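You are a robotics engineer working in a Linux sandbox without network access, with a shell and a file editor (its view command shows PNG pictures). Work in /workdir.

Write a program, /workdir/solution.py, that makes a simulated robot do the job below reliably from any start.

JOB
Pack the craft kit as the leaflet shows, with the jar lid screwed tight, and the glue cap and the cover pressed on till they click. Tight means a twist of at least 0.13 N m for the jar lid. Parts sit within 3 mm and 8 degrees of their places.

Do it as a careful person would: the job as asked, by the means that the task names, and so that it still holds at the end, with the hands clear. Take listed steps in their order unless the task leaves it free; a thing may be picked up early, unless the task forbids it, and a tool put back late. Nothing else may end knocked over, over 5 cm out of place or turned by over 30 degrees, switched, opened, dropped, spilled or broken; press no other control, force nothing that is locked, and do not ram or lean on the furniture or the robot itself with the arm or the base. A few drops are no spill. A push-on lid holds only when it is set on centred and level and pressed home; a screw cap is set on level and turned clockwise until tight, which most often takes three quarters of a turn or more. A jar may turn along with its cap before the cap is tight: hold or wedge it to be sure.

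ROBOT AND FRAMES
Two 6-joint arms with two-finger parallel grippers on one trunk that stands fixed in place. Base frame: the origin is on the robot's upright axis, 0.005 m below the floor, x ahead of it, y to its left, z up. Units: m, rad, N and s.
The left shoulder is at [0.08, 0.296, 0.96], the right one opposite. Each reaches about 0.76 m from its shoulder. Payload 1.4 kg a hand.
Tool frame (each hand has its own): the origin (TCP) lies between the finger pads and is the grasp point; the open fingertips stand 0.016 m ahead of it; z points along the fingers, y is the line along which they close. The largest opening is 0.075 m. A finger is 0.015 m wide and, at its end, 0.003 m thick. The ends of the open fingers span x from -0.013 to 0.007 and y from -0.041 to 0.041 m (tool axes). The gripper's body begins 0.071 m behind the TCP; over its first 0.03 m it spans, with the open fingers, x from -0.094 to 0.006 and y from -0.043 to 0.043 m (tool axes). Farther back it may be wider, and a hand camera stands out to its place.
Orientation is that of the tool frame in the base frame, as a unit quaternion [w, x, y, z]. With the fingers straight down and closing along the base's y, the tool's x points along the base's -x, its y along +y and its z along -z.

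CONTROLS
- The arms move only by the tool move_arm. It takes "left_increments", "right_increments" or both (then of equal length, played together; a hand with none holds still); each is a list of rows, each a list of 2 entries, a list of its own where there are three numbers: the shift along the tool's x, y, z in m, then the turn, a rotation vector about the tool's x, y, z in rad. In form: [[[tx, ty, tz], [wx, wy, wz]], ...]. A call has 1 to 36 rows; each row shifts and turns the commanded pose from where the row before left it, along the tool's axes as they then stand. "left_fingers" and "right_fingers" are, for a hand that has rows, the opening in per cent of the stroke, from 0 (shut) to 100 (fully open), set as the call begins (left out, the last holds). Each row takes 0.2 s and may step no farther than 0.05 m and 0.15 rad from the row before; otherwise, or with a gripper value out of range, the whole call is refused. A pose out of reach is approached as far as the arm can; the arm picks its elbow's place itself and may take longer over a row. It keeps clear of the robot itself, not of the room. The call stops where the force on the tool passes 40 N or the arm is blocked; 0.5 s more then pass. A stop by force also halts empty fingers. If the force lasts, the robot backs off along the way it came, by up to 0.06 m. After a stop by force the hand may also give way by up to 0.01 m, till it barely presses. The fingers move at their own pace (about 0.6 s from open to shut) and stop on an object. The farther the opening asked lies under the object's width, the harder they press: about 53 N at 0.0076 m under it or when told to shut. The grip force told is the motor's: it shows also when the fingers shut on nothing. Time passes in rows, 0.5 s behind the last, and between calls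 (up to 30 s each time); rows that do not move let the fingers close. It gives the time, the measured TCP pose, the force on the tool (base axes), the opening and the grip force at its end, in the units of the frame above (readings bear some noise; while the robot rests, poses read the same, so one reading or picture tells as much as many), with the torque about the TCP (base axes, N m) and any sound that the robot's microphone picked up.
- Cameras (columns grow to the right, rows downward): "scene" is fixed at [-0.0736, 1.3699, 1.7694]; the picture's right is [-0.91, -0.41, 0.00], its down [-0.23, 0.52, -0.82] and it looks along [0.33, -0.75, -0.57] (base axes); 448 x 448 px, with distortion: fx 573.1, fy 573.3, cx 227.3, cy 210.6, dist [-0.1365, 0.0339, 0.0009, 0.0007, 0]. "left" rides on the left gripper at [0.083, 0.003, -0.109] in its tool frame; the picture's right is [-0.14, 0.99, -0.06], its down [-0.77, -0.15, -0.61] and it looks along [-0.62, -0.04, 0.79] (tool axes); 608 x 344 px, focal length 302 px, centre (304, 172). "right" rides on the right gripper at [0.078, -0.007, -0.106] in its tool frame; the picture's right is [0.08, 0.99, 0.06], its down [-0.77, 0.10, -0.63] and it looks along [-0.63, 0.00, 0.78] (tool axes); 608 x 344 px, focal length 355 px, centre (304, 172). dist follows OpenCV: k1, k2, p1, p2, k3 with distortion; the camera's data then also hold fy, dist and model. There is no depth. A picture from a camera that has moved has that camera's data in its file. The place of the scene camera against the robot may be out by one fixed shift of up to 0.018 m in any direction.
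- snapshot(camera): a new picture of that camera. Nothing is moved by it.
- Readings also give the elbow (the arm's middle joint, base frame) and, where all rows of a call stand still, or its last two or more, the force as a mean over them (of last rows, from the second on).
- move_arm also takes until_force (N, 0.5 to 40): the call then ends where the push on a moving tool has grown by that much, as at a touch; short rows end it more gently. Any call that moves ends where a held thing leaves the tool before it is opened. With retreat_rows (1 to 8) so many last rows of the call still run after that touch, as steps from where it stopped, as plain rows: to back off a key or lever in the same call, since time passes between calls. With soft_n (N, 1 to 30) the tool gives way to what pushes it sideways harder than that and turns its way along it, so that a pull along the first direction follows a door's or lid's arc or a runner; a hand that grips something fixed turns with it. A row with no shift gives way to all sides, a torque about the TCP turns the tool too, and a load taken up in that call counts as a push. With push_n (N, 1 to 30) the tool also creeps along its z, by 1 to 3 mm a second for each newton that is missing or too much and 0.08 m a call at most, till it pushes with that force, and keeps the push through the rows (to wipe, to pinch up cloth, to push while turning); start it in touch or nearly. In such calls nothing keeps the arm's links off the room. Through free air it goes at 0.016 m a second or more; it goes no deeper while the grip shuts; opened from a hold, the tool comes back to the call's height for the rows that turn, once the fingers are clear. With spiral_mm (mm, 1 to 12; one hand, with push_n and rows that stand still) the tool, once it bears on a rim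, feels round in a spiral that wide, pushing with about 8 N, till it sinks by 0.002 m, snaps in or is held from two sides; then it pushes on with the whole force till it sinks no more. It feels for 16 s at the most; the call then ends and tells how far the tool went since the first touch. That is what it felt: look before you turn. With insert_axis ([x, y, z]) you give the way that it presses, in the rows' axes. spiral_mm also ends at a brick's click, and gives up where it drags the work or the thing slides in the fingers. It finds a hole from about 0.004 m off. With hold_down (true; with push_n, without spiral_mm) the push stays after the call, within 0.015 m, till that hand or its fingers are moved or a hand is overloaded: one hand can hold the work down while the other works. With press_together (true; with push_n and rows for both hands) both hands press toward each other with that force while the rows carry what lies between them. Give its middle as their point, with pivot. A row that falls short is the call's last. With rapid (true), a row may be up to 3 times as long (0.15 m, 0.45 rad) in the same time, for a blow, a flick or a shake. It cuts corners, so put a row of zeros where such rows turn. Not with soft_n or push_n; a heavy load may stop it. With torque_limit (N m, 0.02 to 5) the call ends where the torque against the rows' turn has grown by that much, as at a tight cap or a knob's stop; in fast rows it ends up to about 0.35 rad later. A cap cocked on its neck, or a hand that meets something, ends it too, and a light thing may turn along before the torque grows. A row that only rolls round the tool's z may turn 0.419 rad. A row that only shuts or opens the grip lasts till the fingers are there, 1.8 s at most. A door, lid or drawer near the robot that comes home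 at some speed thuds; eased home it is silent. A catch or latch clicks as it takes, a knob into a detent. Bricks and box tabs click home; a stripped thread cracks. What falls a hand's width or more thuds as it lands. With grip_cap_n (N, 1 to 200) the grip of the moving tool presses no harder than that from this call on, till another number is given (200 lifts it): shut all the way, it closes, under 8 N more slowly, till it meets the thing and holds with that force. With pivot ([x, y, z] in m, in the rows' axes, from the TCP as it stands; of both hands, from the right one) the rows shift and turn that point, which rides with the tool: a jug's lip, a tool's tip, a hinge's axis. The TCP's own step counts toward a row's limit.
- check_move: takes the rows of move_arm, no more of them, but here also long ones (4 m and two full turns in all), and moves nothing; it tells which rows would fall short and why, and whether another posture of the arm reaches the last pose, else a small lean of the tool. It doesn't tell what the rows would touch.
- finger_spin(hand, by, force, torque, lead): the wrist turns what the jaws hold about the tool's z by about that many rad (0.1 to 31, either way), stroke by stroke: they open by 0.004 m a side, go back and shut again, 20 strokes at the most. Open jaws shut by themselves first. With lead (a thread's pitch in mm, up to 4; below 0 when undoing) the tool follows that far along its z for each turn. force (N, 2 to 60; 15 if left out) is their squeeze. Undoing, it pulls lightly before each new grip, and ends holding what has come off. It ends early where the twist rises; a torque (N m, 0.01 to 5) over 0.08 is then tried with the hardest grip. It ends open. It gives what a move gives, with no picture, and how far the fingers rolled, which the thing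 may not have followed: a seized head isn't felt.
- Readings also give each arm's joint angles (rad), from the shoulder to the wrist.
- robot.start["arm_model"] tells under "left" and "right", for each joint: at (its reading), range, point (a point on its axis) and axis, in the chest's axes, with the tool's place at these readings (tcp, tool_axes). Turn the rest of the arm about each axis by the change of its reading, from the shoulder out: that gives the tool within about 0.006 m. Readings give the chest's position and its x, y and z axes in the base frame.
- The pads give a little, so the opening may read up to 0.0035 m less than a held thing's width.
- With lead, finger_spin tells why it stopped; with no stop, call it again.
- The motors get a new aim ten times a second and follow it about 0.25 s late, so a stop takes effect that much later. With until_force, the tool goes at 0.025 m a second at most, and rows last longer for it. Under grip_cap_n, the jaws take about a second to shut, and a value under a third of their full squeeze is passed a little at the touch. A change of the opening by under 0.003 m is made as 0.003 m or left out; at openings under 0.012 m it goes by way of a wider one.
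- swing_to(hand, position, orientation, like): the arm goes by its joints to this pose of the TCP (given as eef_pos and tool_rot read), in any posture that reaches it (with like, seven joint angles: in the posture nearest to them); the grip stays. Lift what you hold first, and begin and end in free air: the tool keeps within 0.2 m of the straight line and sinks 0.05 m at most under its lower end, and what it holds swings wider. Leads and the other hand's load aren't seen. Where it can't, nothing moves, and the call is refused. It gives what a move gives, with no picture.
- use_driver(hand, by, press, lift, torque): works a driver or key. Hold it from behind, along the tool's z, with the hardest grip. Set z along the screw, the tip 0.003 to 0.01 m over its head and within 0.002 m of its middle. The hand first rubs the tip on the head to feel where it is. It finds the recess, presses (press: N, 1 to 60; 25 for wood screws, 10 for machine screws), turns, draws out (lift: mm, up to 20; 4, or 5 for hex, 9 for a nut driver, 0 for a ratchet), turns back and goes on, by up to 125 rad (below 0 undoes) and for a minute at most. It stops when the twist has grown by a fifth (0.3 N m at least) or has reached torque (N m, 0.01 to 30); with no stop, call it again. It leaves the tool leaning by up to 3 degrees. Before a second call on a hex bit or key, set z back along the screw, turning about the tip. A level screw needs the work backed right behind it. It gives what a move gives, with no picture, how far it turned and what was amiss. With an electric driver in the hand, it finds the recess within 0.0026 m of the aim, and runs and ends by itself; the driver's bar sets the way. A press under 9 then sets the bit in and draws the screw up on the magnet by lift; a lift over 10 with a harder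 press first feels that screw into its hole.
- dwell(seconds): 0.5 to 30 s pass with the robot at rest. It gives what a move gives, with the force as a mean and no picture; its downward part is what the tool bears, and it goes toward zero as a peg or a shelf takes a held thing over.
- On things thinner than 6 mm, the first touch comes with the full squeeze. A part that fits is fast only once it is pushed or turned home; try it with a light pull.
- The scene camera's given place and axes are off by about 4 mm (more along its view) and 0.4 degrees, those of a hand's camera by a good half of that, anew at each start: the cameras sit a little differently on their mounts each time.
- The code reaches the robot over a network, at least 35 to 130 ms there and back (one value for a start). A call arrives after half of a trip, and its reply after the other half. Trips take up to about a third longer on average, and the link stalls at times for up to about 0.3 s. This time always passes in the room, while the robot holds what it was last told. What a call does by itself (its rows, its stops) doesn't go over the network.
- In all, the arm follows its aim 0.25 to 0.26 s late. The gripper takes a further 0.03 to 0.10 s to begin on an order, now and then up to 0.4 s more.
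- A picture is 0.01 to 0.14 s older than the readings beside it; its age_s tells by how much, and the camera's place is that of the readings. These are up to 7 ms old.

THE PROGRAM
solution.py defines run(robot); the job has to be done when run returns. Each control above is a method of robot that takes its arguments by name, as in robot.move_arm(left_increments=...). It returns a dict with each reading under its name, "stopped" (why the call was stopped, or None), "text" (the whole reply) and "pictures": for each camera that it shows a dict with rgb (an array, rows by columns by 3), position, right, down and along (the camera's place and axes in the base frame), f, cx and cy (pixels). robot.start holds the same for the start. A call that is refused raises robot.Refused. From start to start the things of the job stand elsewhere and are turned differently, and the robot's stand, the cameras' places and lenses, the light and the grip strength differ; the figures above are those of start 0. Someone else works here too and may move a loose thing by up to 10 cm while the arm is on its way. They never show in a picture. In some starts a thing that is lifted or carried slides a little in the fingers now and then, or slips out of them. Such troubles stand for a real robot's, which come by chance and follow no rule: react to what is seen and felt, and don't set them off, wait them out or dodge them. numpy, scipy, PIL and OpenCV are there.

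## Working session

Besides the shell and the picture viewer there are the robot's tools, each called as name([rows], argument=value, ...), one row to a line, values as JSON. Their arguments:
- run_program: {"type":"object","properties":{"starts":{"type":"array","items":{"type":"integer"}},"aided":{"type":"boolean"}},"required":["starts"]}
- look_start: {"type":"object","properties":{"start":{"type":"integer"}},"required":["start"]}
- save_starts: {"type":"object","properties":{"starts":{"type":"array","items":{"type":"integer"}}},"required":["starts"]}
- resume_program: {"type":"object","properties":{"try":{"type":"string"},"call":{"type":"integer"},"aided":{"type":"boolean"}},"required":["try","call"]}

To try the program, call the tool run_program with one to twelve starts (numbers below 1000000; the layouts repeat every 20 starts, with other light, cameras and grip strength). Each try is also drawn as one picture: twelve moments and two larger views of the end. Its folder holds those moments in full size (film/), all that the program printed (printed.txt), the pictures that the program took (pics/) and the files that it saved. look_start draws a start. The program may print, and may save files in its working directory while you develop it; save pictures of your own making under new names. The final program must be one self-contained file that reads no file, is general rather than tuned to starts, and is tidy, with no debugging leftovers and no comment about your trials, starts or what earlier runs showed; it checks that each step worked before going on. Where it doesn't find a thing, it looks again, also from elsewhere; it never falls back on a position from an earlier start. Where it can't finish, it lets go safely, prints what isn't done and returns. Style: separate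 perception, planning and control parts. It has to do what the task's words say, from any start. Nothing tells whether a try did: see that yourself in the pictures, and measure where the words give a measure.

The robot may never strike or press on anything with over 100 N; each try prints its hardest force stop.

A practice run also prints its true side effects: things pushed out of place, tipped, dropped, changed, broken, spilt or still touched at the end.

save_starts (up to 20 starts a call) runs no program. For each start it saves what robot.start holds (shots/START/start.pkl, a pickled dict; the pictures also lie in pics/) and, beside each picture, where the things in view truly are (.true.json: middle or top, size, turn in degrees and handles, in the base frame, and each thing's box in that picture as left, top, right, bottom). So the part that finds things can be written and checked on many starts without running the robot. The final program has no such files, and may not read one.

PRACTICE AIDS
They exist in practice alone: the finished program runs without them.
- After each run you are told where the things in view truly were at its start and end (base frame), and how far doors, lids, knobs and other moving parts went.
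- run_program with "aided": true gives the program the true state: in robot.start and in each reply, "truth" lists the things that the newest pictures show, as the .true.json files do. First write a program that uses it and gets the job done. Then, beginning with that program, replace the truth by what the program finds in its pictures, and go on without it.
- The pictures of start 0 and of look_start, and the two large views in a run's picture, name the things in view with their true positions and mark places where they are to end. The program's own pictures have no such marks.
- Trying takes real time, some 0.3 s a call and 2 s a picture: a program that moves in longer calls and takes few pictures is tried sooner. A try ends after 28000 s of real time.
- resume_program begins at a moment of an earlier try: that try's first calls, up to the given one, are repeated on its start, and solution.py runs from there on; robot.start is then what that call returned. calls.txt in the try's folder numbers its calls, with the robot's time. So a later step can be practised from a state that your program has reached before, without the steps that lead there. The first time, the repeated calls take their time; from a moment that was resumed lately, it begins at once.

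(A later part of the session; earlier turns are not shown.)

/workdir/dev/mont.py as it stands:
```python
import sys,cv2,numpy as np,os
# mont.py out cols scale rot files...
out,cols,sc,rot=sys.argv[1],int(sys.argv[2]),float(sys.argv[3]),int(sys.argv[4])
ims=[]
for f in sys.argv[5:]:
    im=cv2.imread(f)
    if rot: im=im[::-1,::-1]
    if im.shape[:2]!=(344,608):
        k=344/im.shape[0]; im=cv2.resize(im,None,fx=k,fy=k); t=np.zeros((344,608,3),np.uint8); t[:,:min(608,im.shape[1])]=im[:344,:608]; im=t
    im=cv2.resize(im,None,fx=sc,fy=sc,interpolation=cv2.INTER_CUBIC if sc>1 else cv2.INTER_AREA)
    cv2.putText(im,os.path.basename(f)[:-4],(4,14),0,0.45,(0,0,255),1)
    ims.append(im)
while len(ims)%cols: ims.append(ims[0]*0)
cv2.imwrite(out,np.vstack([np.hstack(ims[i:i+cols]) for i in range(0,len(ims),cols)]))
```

run_program(starts=[411,412,413,414,415,416,417,418,419,420])

```text
start 411: the program ran to its end; ended at 814 s after 552 calls; force stops 0; side effects: none; picture: runs/080_start411/film.png
truly, at the start (base frame, m): kit base middle [0.492, -0.108, 0.758], turned -96.0 degrees; chalk pastel middle [0.581, 0.105, 0.745], turned -8.0 degrees; chalk pastel middle [0.68, -0.034, 0.745], turned 81.0 degrees; chalk pastel middle [0.409, 0.105, 0.745], turned -175.0 degrees; chalk pastel middle [0.343, -0.44, 0.745], turned 157.0 degrees; glue bottle middle [0.488, 0.13, 0.767], turned 30.0 degrees; glitter jar middle [0.527, -0.304, 0.759], turned 40.0 degrees; yarn spool middle [0.501, 0.228, 0.758], turned 24.0 degrees; sticker roll middle [0.328, -0.007, 0.747], turned 90.0 degrees; stamp block middle [0.336, 0.084, 0.751], turned 148.0 degrees; bottle cap middle [0.618, 0.213, 0.747], turned -84.0 degrees; jar lid middle [0.347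, -0.193, 0.743], turned 52.0 degrees; kit cover middle [0.532, -0.473, 0.788], turned 169.0 degrees; venus ball middle [0.408, 0.556, 0.763], turned -89.0 degrees; saturn ball middle [0.484, 0.511, 0.767], turned -90.0 degrees; neptune ball middle [0.423, 0.615, 0.765], turned -95.0 degrees
truly, at the end (base frame, m): kit base middle [0.413, -0.151, 0.758], turned -97.0 degrees; chalk pastel middle [0.399, -0.057, 0.755], turned -97.0 degrees; chalk pastel middle [0.395, -0.09, 0.755], turned 83.0 degrees; chalk pastel middle [0.391, -0.123, 0.755], turned 83.0 degrees; chalk pastel middle [0.387, -0.155, 0.755], turned -97.0 degrees; glue bottle middle [0.462, -0.072, 0.777], turned 19.0 degrees; glitter jar middle [0.455, -0.134, 0.769], turned 16.0 degrees; yarn spool middle [0.449, -0.195, 0.775], turned -11.0 degrees; sticker roll middle [0.403, -0.233, 0.764], turned 15.0 degrees; stamp block middle [0.369, -0.191, 0.761], turned 173.0 degrees; bottle cap middle [0.462, -0.072, 0.803], turned -179.0 degrees; jar lid middle [0.455, -0.134, 0.788], turned 26.0 degrees; kit cover middle [0.413, -0.151, 0.793], turned -96.0 degrees
The kit is packed.

start 412: the program ran to its end; ended at 769 s after 531 calls; force stops 0; side effects: none; picture: runs/080_start412/film.png
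truly, at the start (base frame, m): kit base middle [0.462, -0.082, 0.768], turned -94.0 degrees; chalk pastel middle [0.323, -0.348, 0.756], turned -103.0 degrees; chalk pastel middle [0.313, -0.595, 0.756], turned 42.0 degrees; chalk pastel middle [0.597, -0.133, 0.756], turned 115.0 degrees; chalk pastel middle [0.474, -0.286, 0.756], turned 84.0 degrees; glue bottle middle [0.611, -0.296, 0.777], turned 109.0 degrees; glitter jar middle [0.337, -0.213, 0.769], turned 169.0 degrees; yarn spool middle [0.304, -0.438, 0.768], turned 131.0 degrees; sticker roll middle [0.613, 0.052, 0.758], turned -138.0 degrees; stamp block middle [0.302, 0.038, 0.761], turned 143.0 degrees; bottle cap middle [0.342, -0.046, 0.758], turned -63.0 degrees; jar lid middle [0.408, 0.195, 0.754], turned 52.0 degrees; kit cover middle [0.496, -0.453, 0.796], turned -110.0 degrees
truly, at the end (base frame, m): kit base middle [0.381, -0.082, 0.768], turned -106.0 degrees; chalk pastel middle [0.382, 0.007, 0.765], turned -106.0 degrees; chalk pastel middle [0.374, -0.023, 0.765], turned 74.0 degrees; chalk pastel middle [0.365, -0.053, 0.765], turned 74.0 degrees; chalk pastel middle [0.357, -0.082, 0.765], turned 74.0 degrees; glue bottle middle [0.44, -0.017, 0.786], turned 142.0 degrees; glitter jar middle [0.423, -0.072, 0.778], turned 112.0 degrees; yarn spool middle [0.407, -0.128, 0.784], turned -174.0 degrees; sticker roll middle [0.358, -0.157, 0.774], turned -180.0 degrees; stamp block middle [0.334, -0.113, 0.77], turned 164.0 degrees; bottle cap middle [0.44, -0.017, 0.81], turned -86.0 degrees; jar lid middle [0.423, -0.072, 0.796], turned 38.0 degrees; kit cover middle [0.381, -0.082, 0.801], turned -106.0 degrees; venus ball middle [0.414, 0.429, 0.774], turned -88.0 degrees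; neptune ball middle [0.473, 0.447, 0.776], turned -129.0 degrees; saturn ball middle [0.538, 0.405, 0.778], turned -120.0 degrees
the spool has moved
The kit is packed.

start 413: the program ran to its end; ended at 868 s after 566 calls; force stops 0; side effects: none; picture: runs/080_start413/film.png
truly, at the start (base frame, m): kit base middle [0.538, -0.159, 0.767], turned -89.0 degrees; chalk pastel middle [0.374, 0.12, 0.755], turned -151.0 degrees; chalk pastel middle [0.339, 0.187, 0.755], turned 169.0 degrees; chalk pastel middle [0.601, 0.073, 0.755], turned -99.0 degrees; chalk pastel middle [0.271, 0.031, 0.755], turned -94.0 degrees; glue bottle middle [0.499, 0.077, 0.776], turned 171.0 degrees; glitter jar middle [0.669, -0.012, 0.768], turned -9.0 degrees; yarn spool middle [0.22, -0.343, 0.767], turned -147.0 degrees; sticker roll middle [0.366, -0.042, 0.757], turned 152.0 degrees; stamp block middle [0.31, -0.182, 0.761], turned 3.0 degrees; bottle cap middle [0.392, -0.172, 0.757], turned -6.0 degrees; jar lid middle [0.22, -0.449, 0.753], turned 52.0 degrees; kit cover middle [0.462, -0.483, 0.795], turned -27.0 degrees; venus ball middle [0.308, 0.426, 0.773], turned -122.0 degrees; saturn ball middle [0.379, 0.384, 0.777], turned -82.0 degrees; neptune ball middle [0.343, 0.524, 0.776], turned -95.0 degrees
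truly, at the end (base frame, m): kit base middle [0.419, -0.18, 0.767], turned -77.0 degrees; chalk pastel middle [0.377, -0.103, 0.764], turned 103.0 degrees; chalk pastel middle [0.384, -0.132, 0.764], turned 103.0 degrees; chalk pastel middle [0.391, -0.162, 0.764], turned -77.0 degrees; chalk pastel middle [0.398, -0.192, 0.764], turned -77.0 degrees; glue bottle middle [0.438, -0.096, 0.785], turned 170.0 degrees; glitter jar middle [0.451, -0.152, 0.777], turned -114.0 degrees; yarn spool middle [0.464, -0.208, 0.783], turned -145.0 degrees; sticker roll middle [0.436, -0.256, 0.773], turned 18.0 degrees; stamp block middle [0.393, -0.23, 0.77], turned 13.0 degrees; bottle cap middle [0.438, -0.096, 0.809], turned 3.0 degrees; jar lid middle [0.451, -0.152, 0.795], turned -108.0 degrees; kit cover middle [0.419, -0.18, 0.8], turned 103.0 degrees; jupiter ball middle [0.462, 0.394, 0.783], turned -110.0 degrees; neptune ball middle [0.343, 0.524, 0.776], turned -95.0 degrees; mercury ball middle [0.432, 0.495, 0.771], turned -73.0 degrees
lost sight of the orange chalk or its seat
the grey chalk has moved
the glue bottle has moved
The kit is packed.

start 414: the program ran to its end; ended at 845 s after 550 calls; force stops 0; side effects: none; picture: runs/080_start414/film.png
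truly, at the start (base frame, m): kit base middle [0.523, 0.056, 0.764], turned -79.0 degrees; chalk pastel middle [0.697, 0.106, 0.751], turned 3.0 degrees; chalk pastel middle [0.486, -0.156, 0.751], turned -30.0 degrees; chalk pastel middle [0.671, 0.267, 0.751], turned 14.0 degrees; chalk pastel middle [0.443, 0.333, 0.751], turned -59.0 degrees; glue bottle middle [0.365, 0.337, 0.773], turned -33.0 degrees; glitter jar middle [0.482, 0.202, 0.765], turned -79.0 degrees; yarn spool middle [0.385, 0.199, 0.764], turned -137.0 degrees; sticker roll middle [0.546, 0.275, 0.753], turned -34.0 degrees; stamp block middle [0.503, -0.348, 0.757], turned -153.0 degrees; bottle cap middle [0.373, 0.103, 0.753], turned -172.0 degrees; jar lid middle [0.713, 0.019, 0.749], turned -48.0 degrees; kit cover middle [0.684, -0.294, 0.793], turned -69.0 degrees
truly, at the end (base frame, m): kit base middle [0.408, 0.032, 0.764], turned -70.0 degrees; chalk pastel middle [0.353, 0.108, 0.761], turned -70.0 degrees; chalk pastel middle [0.364, 0.077, 0.761], turned -70.0 degrees; chalk pastel middle [0.376, 0.047, 0.761], turned -70.0 degrees; chalk pastel middle [0.387, 0.017, 0.761], turned -70.0 degrees; glue bottle middle [0.417, 0.124, 0.783], turned -29.0 degrees; glitter jar middle [0.437, 0.066, 0.774], turned -109.0 degrees; yarn spool middle [0.459, 0.008, 0.781], turned -165.0 degrees; sticker roll middle [0.436, -0.045, 0.77], turned -86.0 degrees; stamp block middle [0.387, -0.022, 0.767], turned -160.0 degrees; bottle cap middle [0.417, 0.124, 0.808], turned -166.0 degrees; jar lid middle [0.437, 0.066, 0.793], turned -148.0 degrees; kit cover middle [0.408, 0.032, 0.798], turned 110.0 degrees
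The kit is packed.

start 415: the program ran to its end; ended at 1155 s after 660 calls; force stops 0; side effects: none; picture: runs/080_start415/film.png
truly, at the start (base frame, m): kit base middle [0.473, -0.04, 0.763], turned -86.0 degrees; chalk pastel middle [0.429, 0.267, 0.751], turned 172.0 degrees; chalk pastel middle [0.662, 0.132, 0.751], turned -119.0 degrees; chalk pastel middle [0.586, 0.252, 0.751], turned -133.0 degrees; chalk pastel middle [0.658, 0.336, 0.751], turned -97.0 degrees; glue bottle middle [0.294, -0.264, 0.773], turned 129.0 degrees; glitter jar middle [0.604, 0.084, 0.764], turned 111.0 degrees; yarn spool middle [0.605, -0.008, 0.764], turned -65.0 degrees; sticker roll middle [0.361, 0.267, 0.753], turned 143.0 degrees; stamp block middle [0.295, -0.306, 0.757], turned -86.0 degrees; bottle cap middle [0.524, 0.323, 0.753], turned 45.0 degrees; kit cover middle [0.465, -0.301, 0.793], turned 177.0 degrees; venus ball middle [0.409, 0.604, 0.769], turned -54.0 degrees; saturn ball middle [0.463, 0.637, 0.773], turned -40.0 degrees; neptune ball middle [0.395, 0.689, 0.771], turned -64.0 degrees; jupiter ball middle [0.563, 0.563, 0.778], turned -69.0 degrees
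truly, at the end (base frame, m): kit base middle [0.3, -0.046, 0.763], turned -98.0 degrees; chalk pastel middle [0.288, 0.045, 0.76], turned 82.0 degrees; chalk pastel middle [0.284, 0.015, 0.76], turned -98.0 degrees; chalk pastel middle [0.279, -0.017, 0.76], turned -98.0 degrees; chalk pastel middle [0.273, -0.05, 0.76], turned -98.0 degrees; glue bottle middle [0.35, 0.029, 0.782], turned 119.0 degrees; glitter jar middle [0.281, -0.023, 0.785], turned -8.0 degrees; yarn spool middle [0.334, -0.091, 0.78], turned -87.0 degrees; sticker roll middle [0.288, -0.126, 0.77], turned 55.0 degrees; stamp block middle [0.256, -0.083, 0.766], turned 171.0 degrees; bottle cap middle [0.35, 0.029, 0.807], turned 20.0 degrees; jar lid middle [0.284, 0.0, 0.785], turned 172.0 degrees; kit cover middle [0.465, -0.301, 0.793], turned 177.0 degrees
the spool isn't where it was
stopped in row 15 (left hand): the force on the tool changed by as much as was asked; the commanded pose now lies on the row's line, as far along as the tool got
the glitter jar isn't in its seat
the glitter jar doesn't show
the glitter jar doesn't show
the glitter jar doesn't show
Not done: glitter jar, jar lid, cover

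start 416: the program ran to its end; ended at 864 s after 559 calls; force stops 0; side effects: none; picture: runs/080_start416/film.png
truly, at the start (base frame, m): kit base middle [0.433, 0.037, 0.769], turned 22.0 degrees; chalk pastel middle [0.276, 0.16, 0.756], turned 115.0 degrees; chalk pastel middle [0.506, 0.187, 0.756], turned 111.0 degrees; chalk pastel middle [0.31, 0.304, 0.756], turned 148.0 degrees; chalk pastel middle [0.386, 0.297, 0.756], turned -127.0 degrees; glue bottle middle [0.312, -0.402, 0.779], turned 168.0 degrees; glitter jar middle [0.648, -0.001, 0.77], turned -127.0 degrees; yarn spool middle [0.323, -0.188, 0.77], turned -83.0 degrees; sticker roll middle [0.578, 0.22, 0.759], turned -164.0 degrees; stamp block middle [0.661, 0.068, 0.762], turned -120.0 degrees; bottle cap middle [0.614, 0.158, 0.759], turned -15.0 degrees; jar lid middle [0.349, -0.244, 0.754], turned -118.0 degrees; kit cover middle [0.501, -0.268, 0.799], turned 156.0 degrees
truly, at the end (base frame, m): kit base middle [0.4, -0.014, 0.769], turned 21.0 degrees; chalk pastel middle [0.326, -0.071, 0.766], turned -159.0 degrees; chalk pastel middle [0.356, -0.059, 0.766], turned 21.0 degrees; chalk pastel middle [0.386, -0.047, 0.766], turned 21.0 degrees; chalk pastel middle [0.416, -0.035, 0.766], turned -159.0 degrees; glue bottle middle [0.308, -0.007, 0.788], turned -162.0 degrees; glitter jar middle [0.366, 0.015, 0.78], turned 163.0 degrees; yarn spool middle [0.423, 0.039, 0.786], turned -64.0 degrees; sticker roll middle [0.478, 0.016, 0.776], turned 167.0 degrees; stamp block middle [0.456, -0.034, 0.772], turned -158.0 degrees; bottle cap middle [0.308, -0.007, 0.813], turned -81.0 degrees; jar lid middle [0.366, 0.015, 0.799], turned 8.0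 degrees; kit cover middle [0.4, -0.014, 0.804], turned -159.0 degrees
the base has moved
The kit is packed.

start 417: the program ran to its end; ended at 702 s after 468 calls; force stops 0; side effects: none; picture: runs/080_start417/film.png
truly, at the start (base frame, m): kit base middle [0.405, -0.136, 0.763], turned -83.0 degrees; chalk pastel middle [0.211, -0.072, 0.75], turned 46.0 degrees; chalk pastel middle [0.429, 0.109, 0.75], turned 60.0 degrees; chalk pastel middle [0.486, 0.098, 0.75], turned 154.0 degrees; chalk pastel middle [0.537, -0.041, 0.75], turned -38.0 degrees; glue bottle middle [0.231, 0.193, 0.772], turned 124.0 degrees; glitter jar middle [0.318, 0.166, 0.764], turned 92.0 degrees; yarn spool middle [0.207, -0.23, 0.763], turned -139.0 degrees; sticker roll middle [0.379, 0.026, 0.753], turned 156.0 degrees; stamp block middle [0.538, -0.135, 0.756], turned -2.0 degrees; bottle cap middle [0.252, 0.08, 0.753], turned -135.0 degrees; jar lid middle [0.293, -0.189, 0.749], turned 83.0 degrees; kit cover middle [0.39, -0.448, 0.792], turned -41.0 degrees; leaflet middle [0.726, -0.103, 0.882], turned -92.0 degrees
truly, at the end (base frame, m): kit base middle [0.424, -0.128, 0.763], turned -82.0 degrees; chalk pastel middle [0.387, -0.044, 0.76], turned 98.0 degrees; chalk pastel middle [0.392, -0.076, 0.76], turned 98.0 degrees; chalk pastel middle [0.397, -0.108, 0.76], turned 98.0 degrees; chalk pastel middle [0.401, -0.139, 0.76], turned -82.0 degrees; glue bottle middle [0.451, -0.042, 0.782], turned 4.0 degrees; glitter jar middle [0.46, -0.102, 0.774], turned -23.0 degrees; yarn spool middle [0.468, -0.16, 0.78], turned -61.0 degrees; sticker roll middle [0.434, -0.208, 0.769], turned 31.0 degrees; stamp block middle [0.393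, -0.177, 0.766], turned 8.0 degrees; bottle cap middle [0.451, -0.042, 0.806], turned -127.0 degrees; jar lid middle [0.46, -0.102, 0.792], turned -6.0 degrees; kit cover middle [0.424, -0.128, 0.797], turned 98.0 degrees; venus ball middle [0.295, 0.498, 0.769], turned -98.0 degrees; saturn ball middle [0.375, 0.469, 0.773], turned -101.0 degrees; jupiter ball middle [0.481, 0.478, 0.778], turned -91.0 degrees
The kit is packed.

start 418: the program ran to its end; ended at 977 s after 622 calls; force stops 0; side effects: none; picture: runs/080_start418/film.png
truly, at the start (base frame, m): kit base middle [0.495, 0.14, 0.764], turned -37.0 degrees; chalk pastel middle [0.691, 0.133, 0.752], turned 119.0 degrees; chalk pastel middle [0.515, -0.231, 0.752], turned -118.0 degrees; chalk pastel middle [0.71, 0.017, 0.752], turned 36.0 degrees; chalk pastel middle [0.546, -0.111, 0.752], turned -164.0 degrees; glue bottle middle [0.352, 0.333, 0.774], turned -147.0 degrees; glitter jar middle [0.401, 0.057, 0.765], turned -148.0 degrees; yarn spool middle [0.456, -0.136, 0.765], turned -21.0 degrees; sticker roll middle [0.276, 0.159, 0.754], turned -147.0 degrees; stamp block middle [0.386, -0.032, 0.758], turned -8.0 degrees; bottle cap middle [0.274, 0.329, 0.754], turned -119.0 degrees; jar lid middle [0.18, 0.225, 0.75], turned -131.0 degrees; kit cover middle [0.747, -0.151, 0.794], turned -171.0 degrees
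truly, at the end (base frame, m): kit base middle [0.392, 0.026, 0.764], turned -51.0 degrees; chalk pastel middle [0.315, 0.078, 0.761], turned 129.0 degrees; chalk pastel middle [0.336, 0.054, 0.761], turned -51.0 degrees; chalk pastel middle [0.357, 0.029, 0.761], turned 129.0 degrees; chalk pastel middle [0.377, 0.004, 0.761], turned -51.0 degrees; glue bottle middle [0.37, 0.115, 0.783], turned -145.0 degrees; glitter jar middle [0.409, 0.067, 0.775], turned -9.0 degrees; yarn spool middle [0.447, 0.021, 0.782], turned 1.0 degrees; sticker roll middle [0.443, -0.038, 0.771], turned -134.0 degrees; stamp block middle [0.39, -0.033, 0.767], turned -51.0 degrees; bottle cap middle [0.37, 0.115, 0.808], turned -109.0 degrees; jar lid middle [0.409, 0.067, 0.794], turned -81.0 degrees; kit cover middle [0.392, 0.026, 0.799], turned -51.0 degrees
The kit is packed.

start 419: the program ran to its end; ended at 708 s after 458 calls; force stops 0; side effects: none; picture: runs/080_start419/film.png
truly, at the start (base frame, m): kit base middle [0.441, 0.102, 0.765], turned -70.0 degrees; chalk pastel middle [0.368, 0.263, 0.752], turned 29.0 degrees; chalk pastel middle [0.416, 0.511, 0.752], turned -107.0 degrees; chalk pastel middle [0.303, -0.129, 0.752], turned -38.0 degrees; chalk pastel middle [0.469, 0.26, 0.752], turned 100.0 degrees; glue bottle middle [0.314, 0.391, 0.774], turned -76.0 degrees; glitter jar middle [0.307, 0.25, 0.766], turned 115.0 degrees; yarn spool middle [0.582, 0.01, 0.765], turned 80.0 degrees; sticker roll middle [0.3, 0.12, 0.754], turned 131.0 degrees; stamp block middle [0.328, -0.333, 0.758], turned -83.0 degrees; bottle cap middle [0.242, 0.428, 0.754], turned -82.0 degrees; jar lid middle [0.441, 0.362, 0.75], turned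 143.0 degrees; kit cover middle [0.52, -0.209, 0.794], turned 79.0 degrees
truly, at the end (base frame, m): kit base middle [0.385, 0.04, 0.765], turned -71.0 degrees; chalk pastel middle [0.333, 0.116, 0.762], turned 109.0 degrees; chalk pastel middle [0.343, 0.086, 0.762], turned -71.0 degrees; chalk pastel middle [0.354, 0.056, 0.762], turned -71.0 degrees; chalk pastel middle [0.364, 0.025, 0.762], turned 109.0 degrees; glue bottle middle [0.395, 0.13, 0.783], turned -127.0 degrees; glitter jar middle [0.415, 0.073, 0.775], turned 44.0 degrees; yarn spool middle [0.434, 0.017, 0.781], turned 59.0 degrees; sticker roll middle [0.41, -0.036, 0.771], turned -37.0 degrees; stamp block middle [0.363, -0.014, 0.767], turned 19.0 degrees; bottle cap middle [0.395, 0.13, 0.808], turned -81.0 degrees; jar lid middle [0.415, 0.073, 0.794], turned -173.0 degrees; kit cover middle [0.385, 0.04, 0.799], turned 109.0 degrees
the glitter jar isn't where it was
The kit is packed.

start 420: the program ran to its end; ended at 1228 s after 763 calls; force stops 0; side effects: none; picture: runs/080_start420/film.png
truly, at the start (base frame, m): kit base middle [0.588, 0.074, 0.764], turned -92.0 degrees; chalk pastel middle [0.464, 0.04, 0.752], turned -100.0 degrees; chalk pastel middle [0.415, -0.121, 0.752], turned 105.0 degrees; chalk pastel middle [0.414, 0.426, 0.752], turned 3.0 degrees; chalk pastel middle [0.472, 0.243, 0.752], turned -157.0 degrees; glue bottle middle [0.67, 0.228, 0.773], turned 165.0 degrees; glitter jar middle [0.417, 0.175, 0.765], turned -108.0 degrees; yarn spool middle [0.345, 0.202, 0.765], turned -150.0 degrees; sticker roll middle [0.47, -0.014, 0.754], turned 114.0 degrees; stamp block middle [0.578, 0.331, 0.758], turned -127.0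 degrees; bottle cap middle [0.363, -0.214, 0.754], turned -15.0 degrees; jar lid middle [0.78, -0.135, 0.75], turned 38.0 degrees; kit cover middle [0.546, -0.215, 0.793], turned -65.0 degrees
truly, at the end (base frame, m): kit base middle [0.398, 0.051, 0.764], turned -83.0 degrees; chalk pastel middle [0.363, 0.134, 0.762], turned -83.0 degrees; chalk pastel middle [0.367, 0.103, 0.762], turned -83.0 degrees; chalk pastel middle [0.371, 0.072, 0.762], turned -83.0 degrees; chalk pastel middle [0.375, 0.041, 0.762], turned -83.0 degrees; glue bottle middle [0.426, 0.136, 0.783], turned 128.0 degrees; glitter jar middle [0.433, 0.076, 0.775], turned -143.0 degrees; yarn spool middle [0.442, 0.018, 0.781], turned -169.0 degrees; sticker roll middle [0.407, -0.029, 0.771], turned 77.0 degrees; stamp block middle [0.365, 0.003, 0.767], turned 97.0 degrees; bottle cap middle [0.426, 0.136, 0.807], turned 31.0 degrees; jar lid middle [0.433, 0.076, 0.793], turned 26.0 degrees; kit cover middle [0.398, 0.051, 0.798], turned -83.0 degrees
the yellow chalk sits askew
the jar lid isn't seen to have come along
The kit is packed.
```

View /workdir/runs/080_start415/film.png

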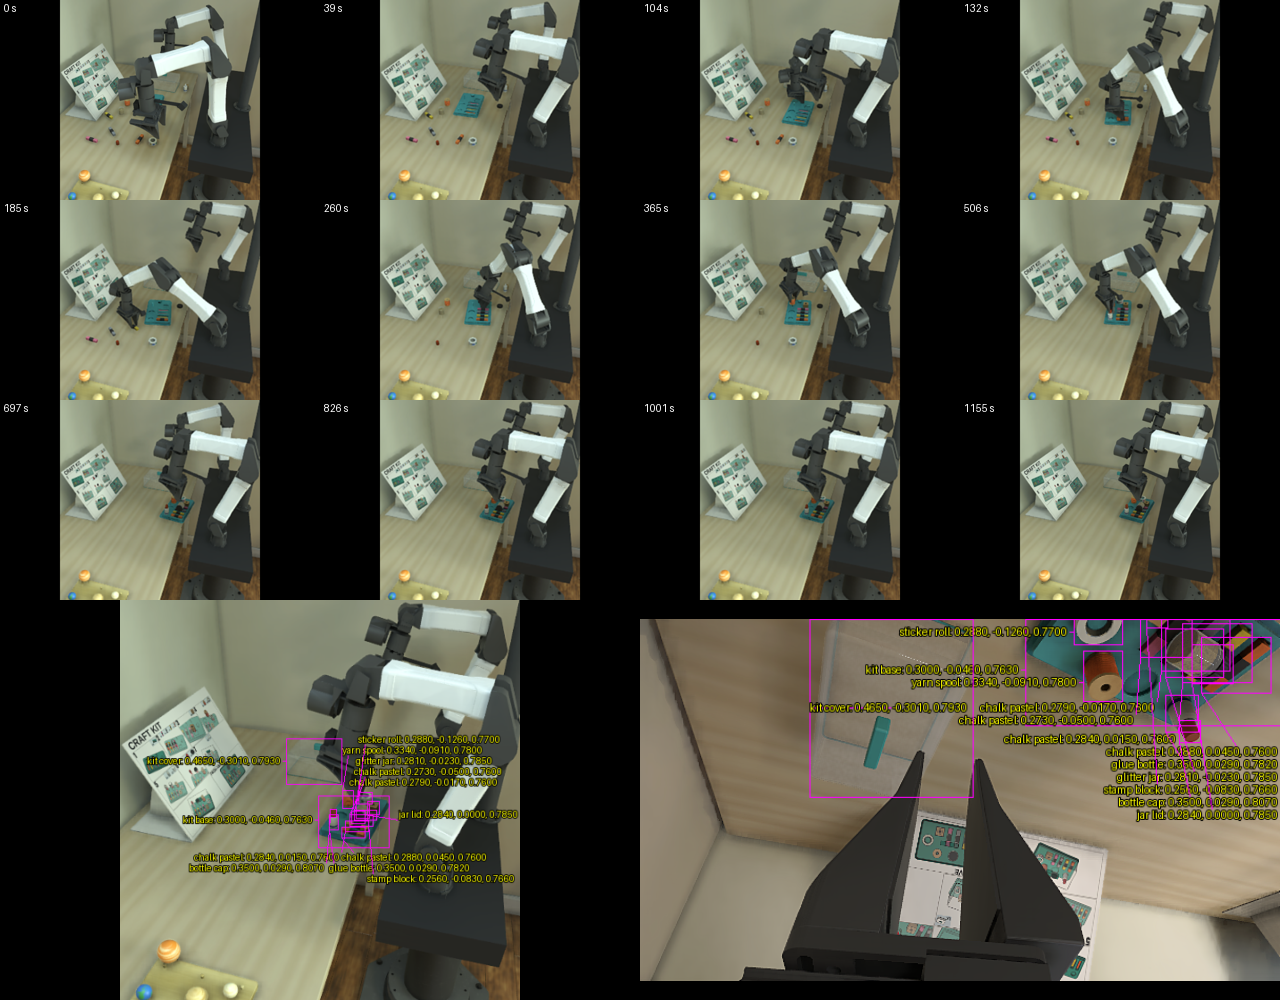

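```bash
cd /workdir && sed -n 470,560p runs/080_start415/calls.txt | awk '{printf "%s:%s%s ", $1, $2, substr($4,1,1)}'; echo; ls runs/080_start415/pics/*.png | xargs -n1 basename | awk -F_ '$1>470 && $1<570' | tr '\n' ' '
```

```text
470:697.3m 471:697.3s 472:699.7m 473:699.8s 474:701.8m 475:701.9s 476:704.4m 477:704.5s 478:706.9m 479:707.0s 480:710.0m 481:710.0s 482:743.0m 483:745.0m 484:745.1s 485:747.3m 486:747.4s 487:750.4m 488:750.5s 489:752.9m 490:752.9s 491:755.4m 492:755.4s 493:757.6m 494:757.7s 495:760.3m 496:760.4s 497:763.4m 498:763.5s 499:766.3m 500:768.8m 501:768.9s 502:771.1m 503:771.1s 504:774.2m 505:774.2s 506:776.6m 507:776.7s 508:779.1m 509:779.2s 510:781.4m 511:781.4s 512:784.1m 513:784.1s 514:787.1m 515:787.2s 516:820.0m 517:823.0m 518:823.0s 519:826.4m 520:829.6m 521:829.6s 522:839.3m 523:839.3s 524:848.5m 525:850.3m 526:850.4s 527:852.6m 528:852.7s 529:855.5m 530:855.5s 531:858.0m 532:858.0s 533:860.5m 534:860.5s 535:862.9m 536:863.0s 537:865.6m 538:865.6s 539:868.7m 540:868.7s 541:871.5m 542:873.9m 543:873.9s 544:876.1m 545:876.2s 546:879.2m 547:879.3s 548:881.7m 549:881.7s 550:884.2m 551:884.2s 552:886.6m 553:886.7s 554:889.3m 555:889.4s 556:892.4m 557:892.4s 558:925.2m 559:927.4m 560:927.5s 
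473_left.png 475_left.png 478_left.png 480_left.png 483_right.png 485_right.png 487_right.png 489_right.png 492_right.png 495_left.png 497_left.png 499_left.png 501_left.png 503_left.png 505_left.png 507_left.png 509_left.png 512_right.png 514_right.png 517_right.png 519_right.png 521_right.png 523_right.png 525_right.png 527_right.png 531_left.png 533_left.png 535_left.png 537_left.png 539_left.png 541_left.png 543_left.png 545_left.png 548_right.png 550_right.png 552_right.png 554_right.png 556_right.png 558_right.png 561_right.png 563_right.png 566_left.png 
```

```bash
cd /workdir && sed -n 415,470p runs/080_start415/calls.txt | awk '{printf "%s:%s%s ", $1, $2, substr($4,1,1)}'; echo; F=$(ls runs/080_start415/pics/*.png | awk -F/ '{split($NF,a,"_"); if (a[1]>425 && a[1]<476) print}'); echo $F | xargs -n1 basename | tr '\n' ' '; python dev/mont.py v/a.png 4 0.6 1 $(echo $F | tr ' ' '\n' | tail -16)
```

```text
415:593.6m 416:594.7m 417:595.4m 418:595.5s 419:596.7m 420:597.5m 421:598.4m 422:599.4m 423:600.4m 424:603.6m 425:603.6s 426:608.6m 427:609.8m 428:611.7m 429:615.3m 430:615.4s 431:621.6m 432:621.6s 433:625.8m 434:625.8s 435:628.2m 436:628.3s 437:631.6m 438:634.8m 439:634.8s 440:644.2m 441:644.2s 442:652.3m 443:652.3s 444:655.4m 445:655.5s 446:661.6m 447:661.6s 448:666.6m 449:668.8m 450:668.9s 451:671.1m 452:671.1s 453:674.0m 454:674.0s 455:676.5m 456:676.5s 457:678.5m 458:678.6s 459:681.0m 460:681.1s 461:683.5m 462:683.6s 463:686.6m 464:686.6s 465:689.7m 466:691.9m 467:691.9s 468:694.2m 469:694.2s 470:697.3m 
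429_left.png 432_left.png 435_left.png 439_left.png 444_left.png 446_left.png 450_left.png 455_left.png 461_left.png 468_left.png 473_left.png 475_left.png 
```

View /workdir/v/a.png

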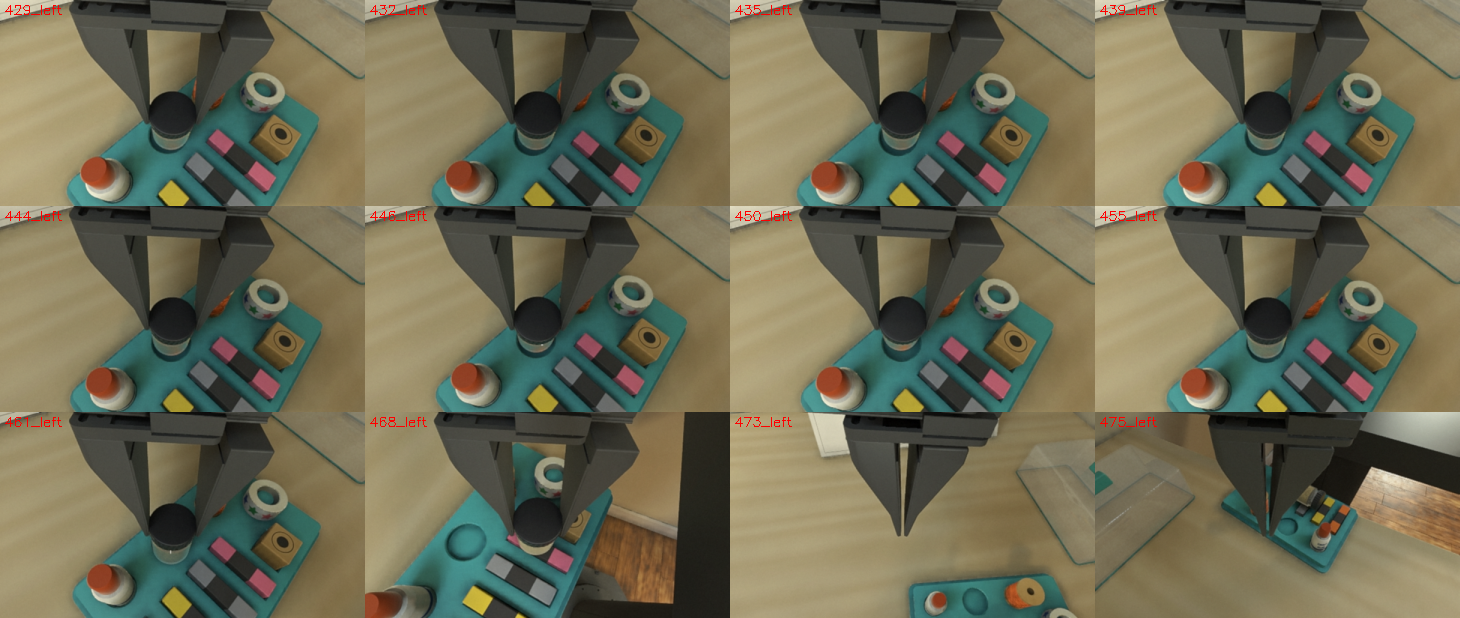

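```bash
cd /workdir && cmp solution.py dev/final_079.py && wc -l src/*.py && grep -n "def \|^class " src/s6_control.py
```

```text
   168 src/s0_common.py
   141 src/s1_shapes.py
   164 src/s1b_kit.py
   195 src/s2_track.py
   117 src/s3_calib.py
   398 src/s4_find.py
   549 src/s5_plan.py
   546 src/s6_control.py
  2278 total
15:class Setback(Exception):
18:    def __init__(self, reason, weight=2):
23:class Arms:
26:    def __init__(self, robot, calibration):
31:    def joints(self, hand):
34:    def tool(self, hand):
37:    def opening(self, hand):
40:    def load(self, hand):
47:    def look(self, hand):
50:    def play(self, hand, rows, opening=None, **options):
62:    def squeeze(self, hand, force):
65:    def _aim(self, hand, aims, rest, **options):
69:    def follow(self, hand, path, pace=0.04, swing=0.135, rest=1, **options):
83:    def straight(self, hand, *targets, pace=0.015, **options):
89:    def lift(self, hand, height, **options):
92:    def reach(self, hand, target, tolerance, **options):
107:    def turn(self, hand, centre, angle, **options):
120:    def bear(self, hand, force):
129:    def ease(self, hand):
135:class Packer:
138:    def __init__(self, robot):
147:    def travel(self, hand, joints, opening=None, pace=0.045):
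158:    def park(self):
163:    def begin(self):
175:    def look_from(self, hand, joints):
179:    def observe(self, hand):
185:    def survey(self):
199:    def search(self, part):
212:    def inspect(self, parts):
233:    def locate(self, move):
250:    def holds(self, move):
254:    def grip(self, move):
265:    def shut_on(self, move, pose):
271:    def take(self, move):
284:    def carry(self, move, height):
291:    def let_go(self, move):
299:    def set_down(self, move):
315:    def relay(self, move):
320:    def slide(self, move):
331:    def drag(self, move):
351:    def seat(self, move):
364:    def screw(self, move):
395:    def gauge(self, move, sunk=False):
408:    def line_up(self, move, offset, tolerance):
419:    def sink(self, move, aim, height):
433:    def insert(self, move):
451:    def press_home(self, move):
460:    def confirm(self, move):
471:    def execute(self, move):
483:    def recover(self, move):
499:    def step(self, part):
522:    def pack(self):
539:def run(robot):
```

```bash
cd /workdir && cat runs/080_start415/printed.txt; sed -n 370,450p runs/080_start415/calls.txt | cut -c1-260
```

```text
the spool isn't where it was
stopped in row 15 (left hand): the force on the tool changed by as much as was asked; the commanded pose now lies on the row's line, as far along as the tool got
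the glitter jar isn't in its seat
the glitter jar doesn't show
the glitter jar doesn't show
the glitter jar doesn't show
Not done: glitter jar, jar lid, cover
370 543.4 s move_arm
371 543.4 s snapshot
372 545.2 s move_arm
373 546.8 s move_arm
374 546.8 s snapshot
375 549.3 s move_arm
376 549.4 s snapshot
377 552.5 s move_arm
378 552.6 s snapshot
379 554.6 s move_arm
380 556.2 s move_arm
381 557.7 s move_arm
382 557.8 s snapshot
383 559.6 s move_arm
384 560.6 s move_arm
385 561.5 s move_arm
386 562.5 s move_arm
387 562.5 s snapshot
388 563.8 s move_arm
389 564.8 s move_arm
390 564.8 s snapshot
391 566.0 s move_arm
392 567.0 s move_arm
393 567.0 s snapshot
394 569.0 s move_arm
395 569.9 s move_arm
396 570.9 s move_arm
397 570.9 s snapshot
398 572.2 s move_arm
399 573.1 s move_arm
400 574.1 s move_arm
401 575.1 s move_arm
402 575.1 s snapshot
403 578.1 s move_arm
404 578.2 s snapshot
405 580.8 s move_arm
406 582.4 s move_arm
407 583.3 s move_arm
408 583.4 s snapshot
409 585.9 s move_arm
410 587.9 s move_arm
411 589.4 s move_arm
412 591.0 s move_arm
413 591.0 s snapshot
414 592.7 s move_arm
415 593.6 s move_arm
416 594.7 s move_arm
417 595.4 s move_arm
418 595.5 s snapshot
419 596.7 s move_arm
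420 597.5 s move_arm
421 598.4 s move_arm
422 599.4 s move_arm
423 600.4 s move_arm
424 603.6 s move_arm
425 603.6 s snapshot
426 608.6 s move_arm
427 609.8 s move_arm
428 611.7 s move_arm
429 615.3 s move_arm
430 615.4 s snapshot
431 621.6 s move_arm
432 621.6 s snapshot
433 625.8 s move_arm
434 625.8 s snapshot
435 628.2 s move_arm
436 628.3 s snapshot
437 631.6 s move_arm
438 634.8 s move_arm
439 634.8 s snapshot
440 644.2 s move_arm
441 644.2 s snapshot
442 652.3 s move_arm
443 652.3 s snapshot
444 655.4 s move_arm
445 655.5 s snapshot
446 661.6 s move_arm
447 661.6 s snapshot
448 666.6 s move_arm
449 668.8 s move_arm
450 668.9 s snapshot
```

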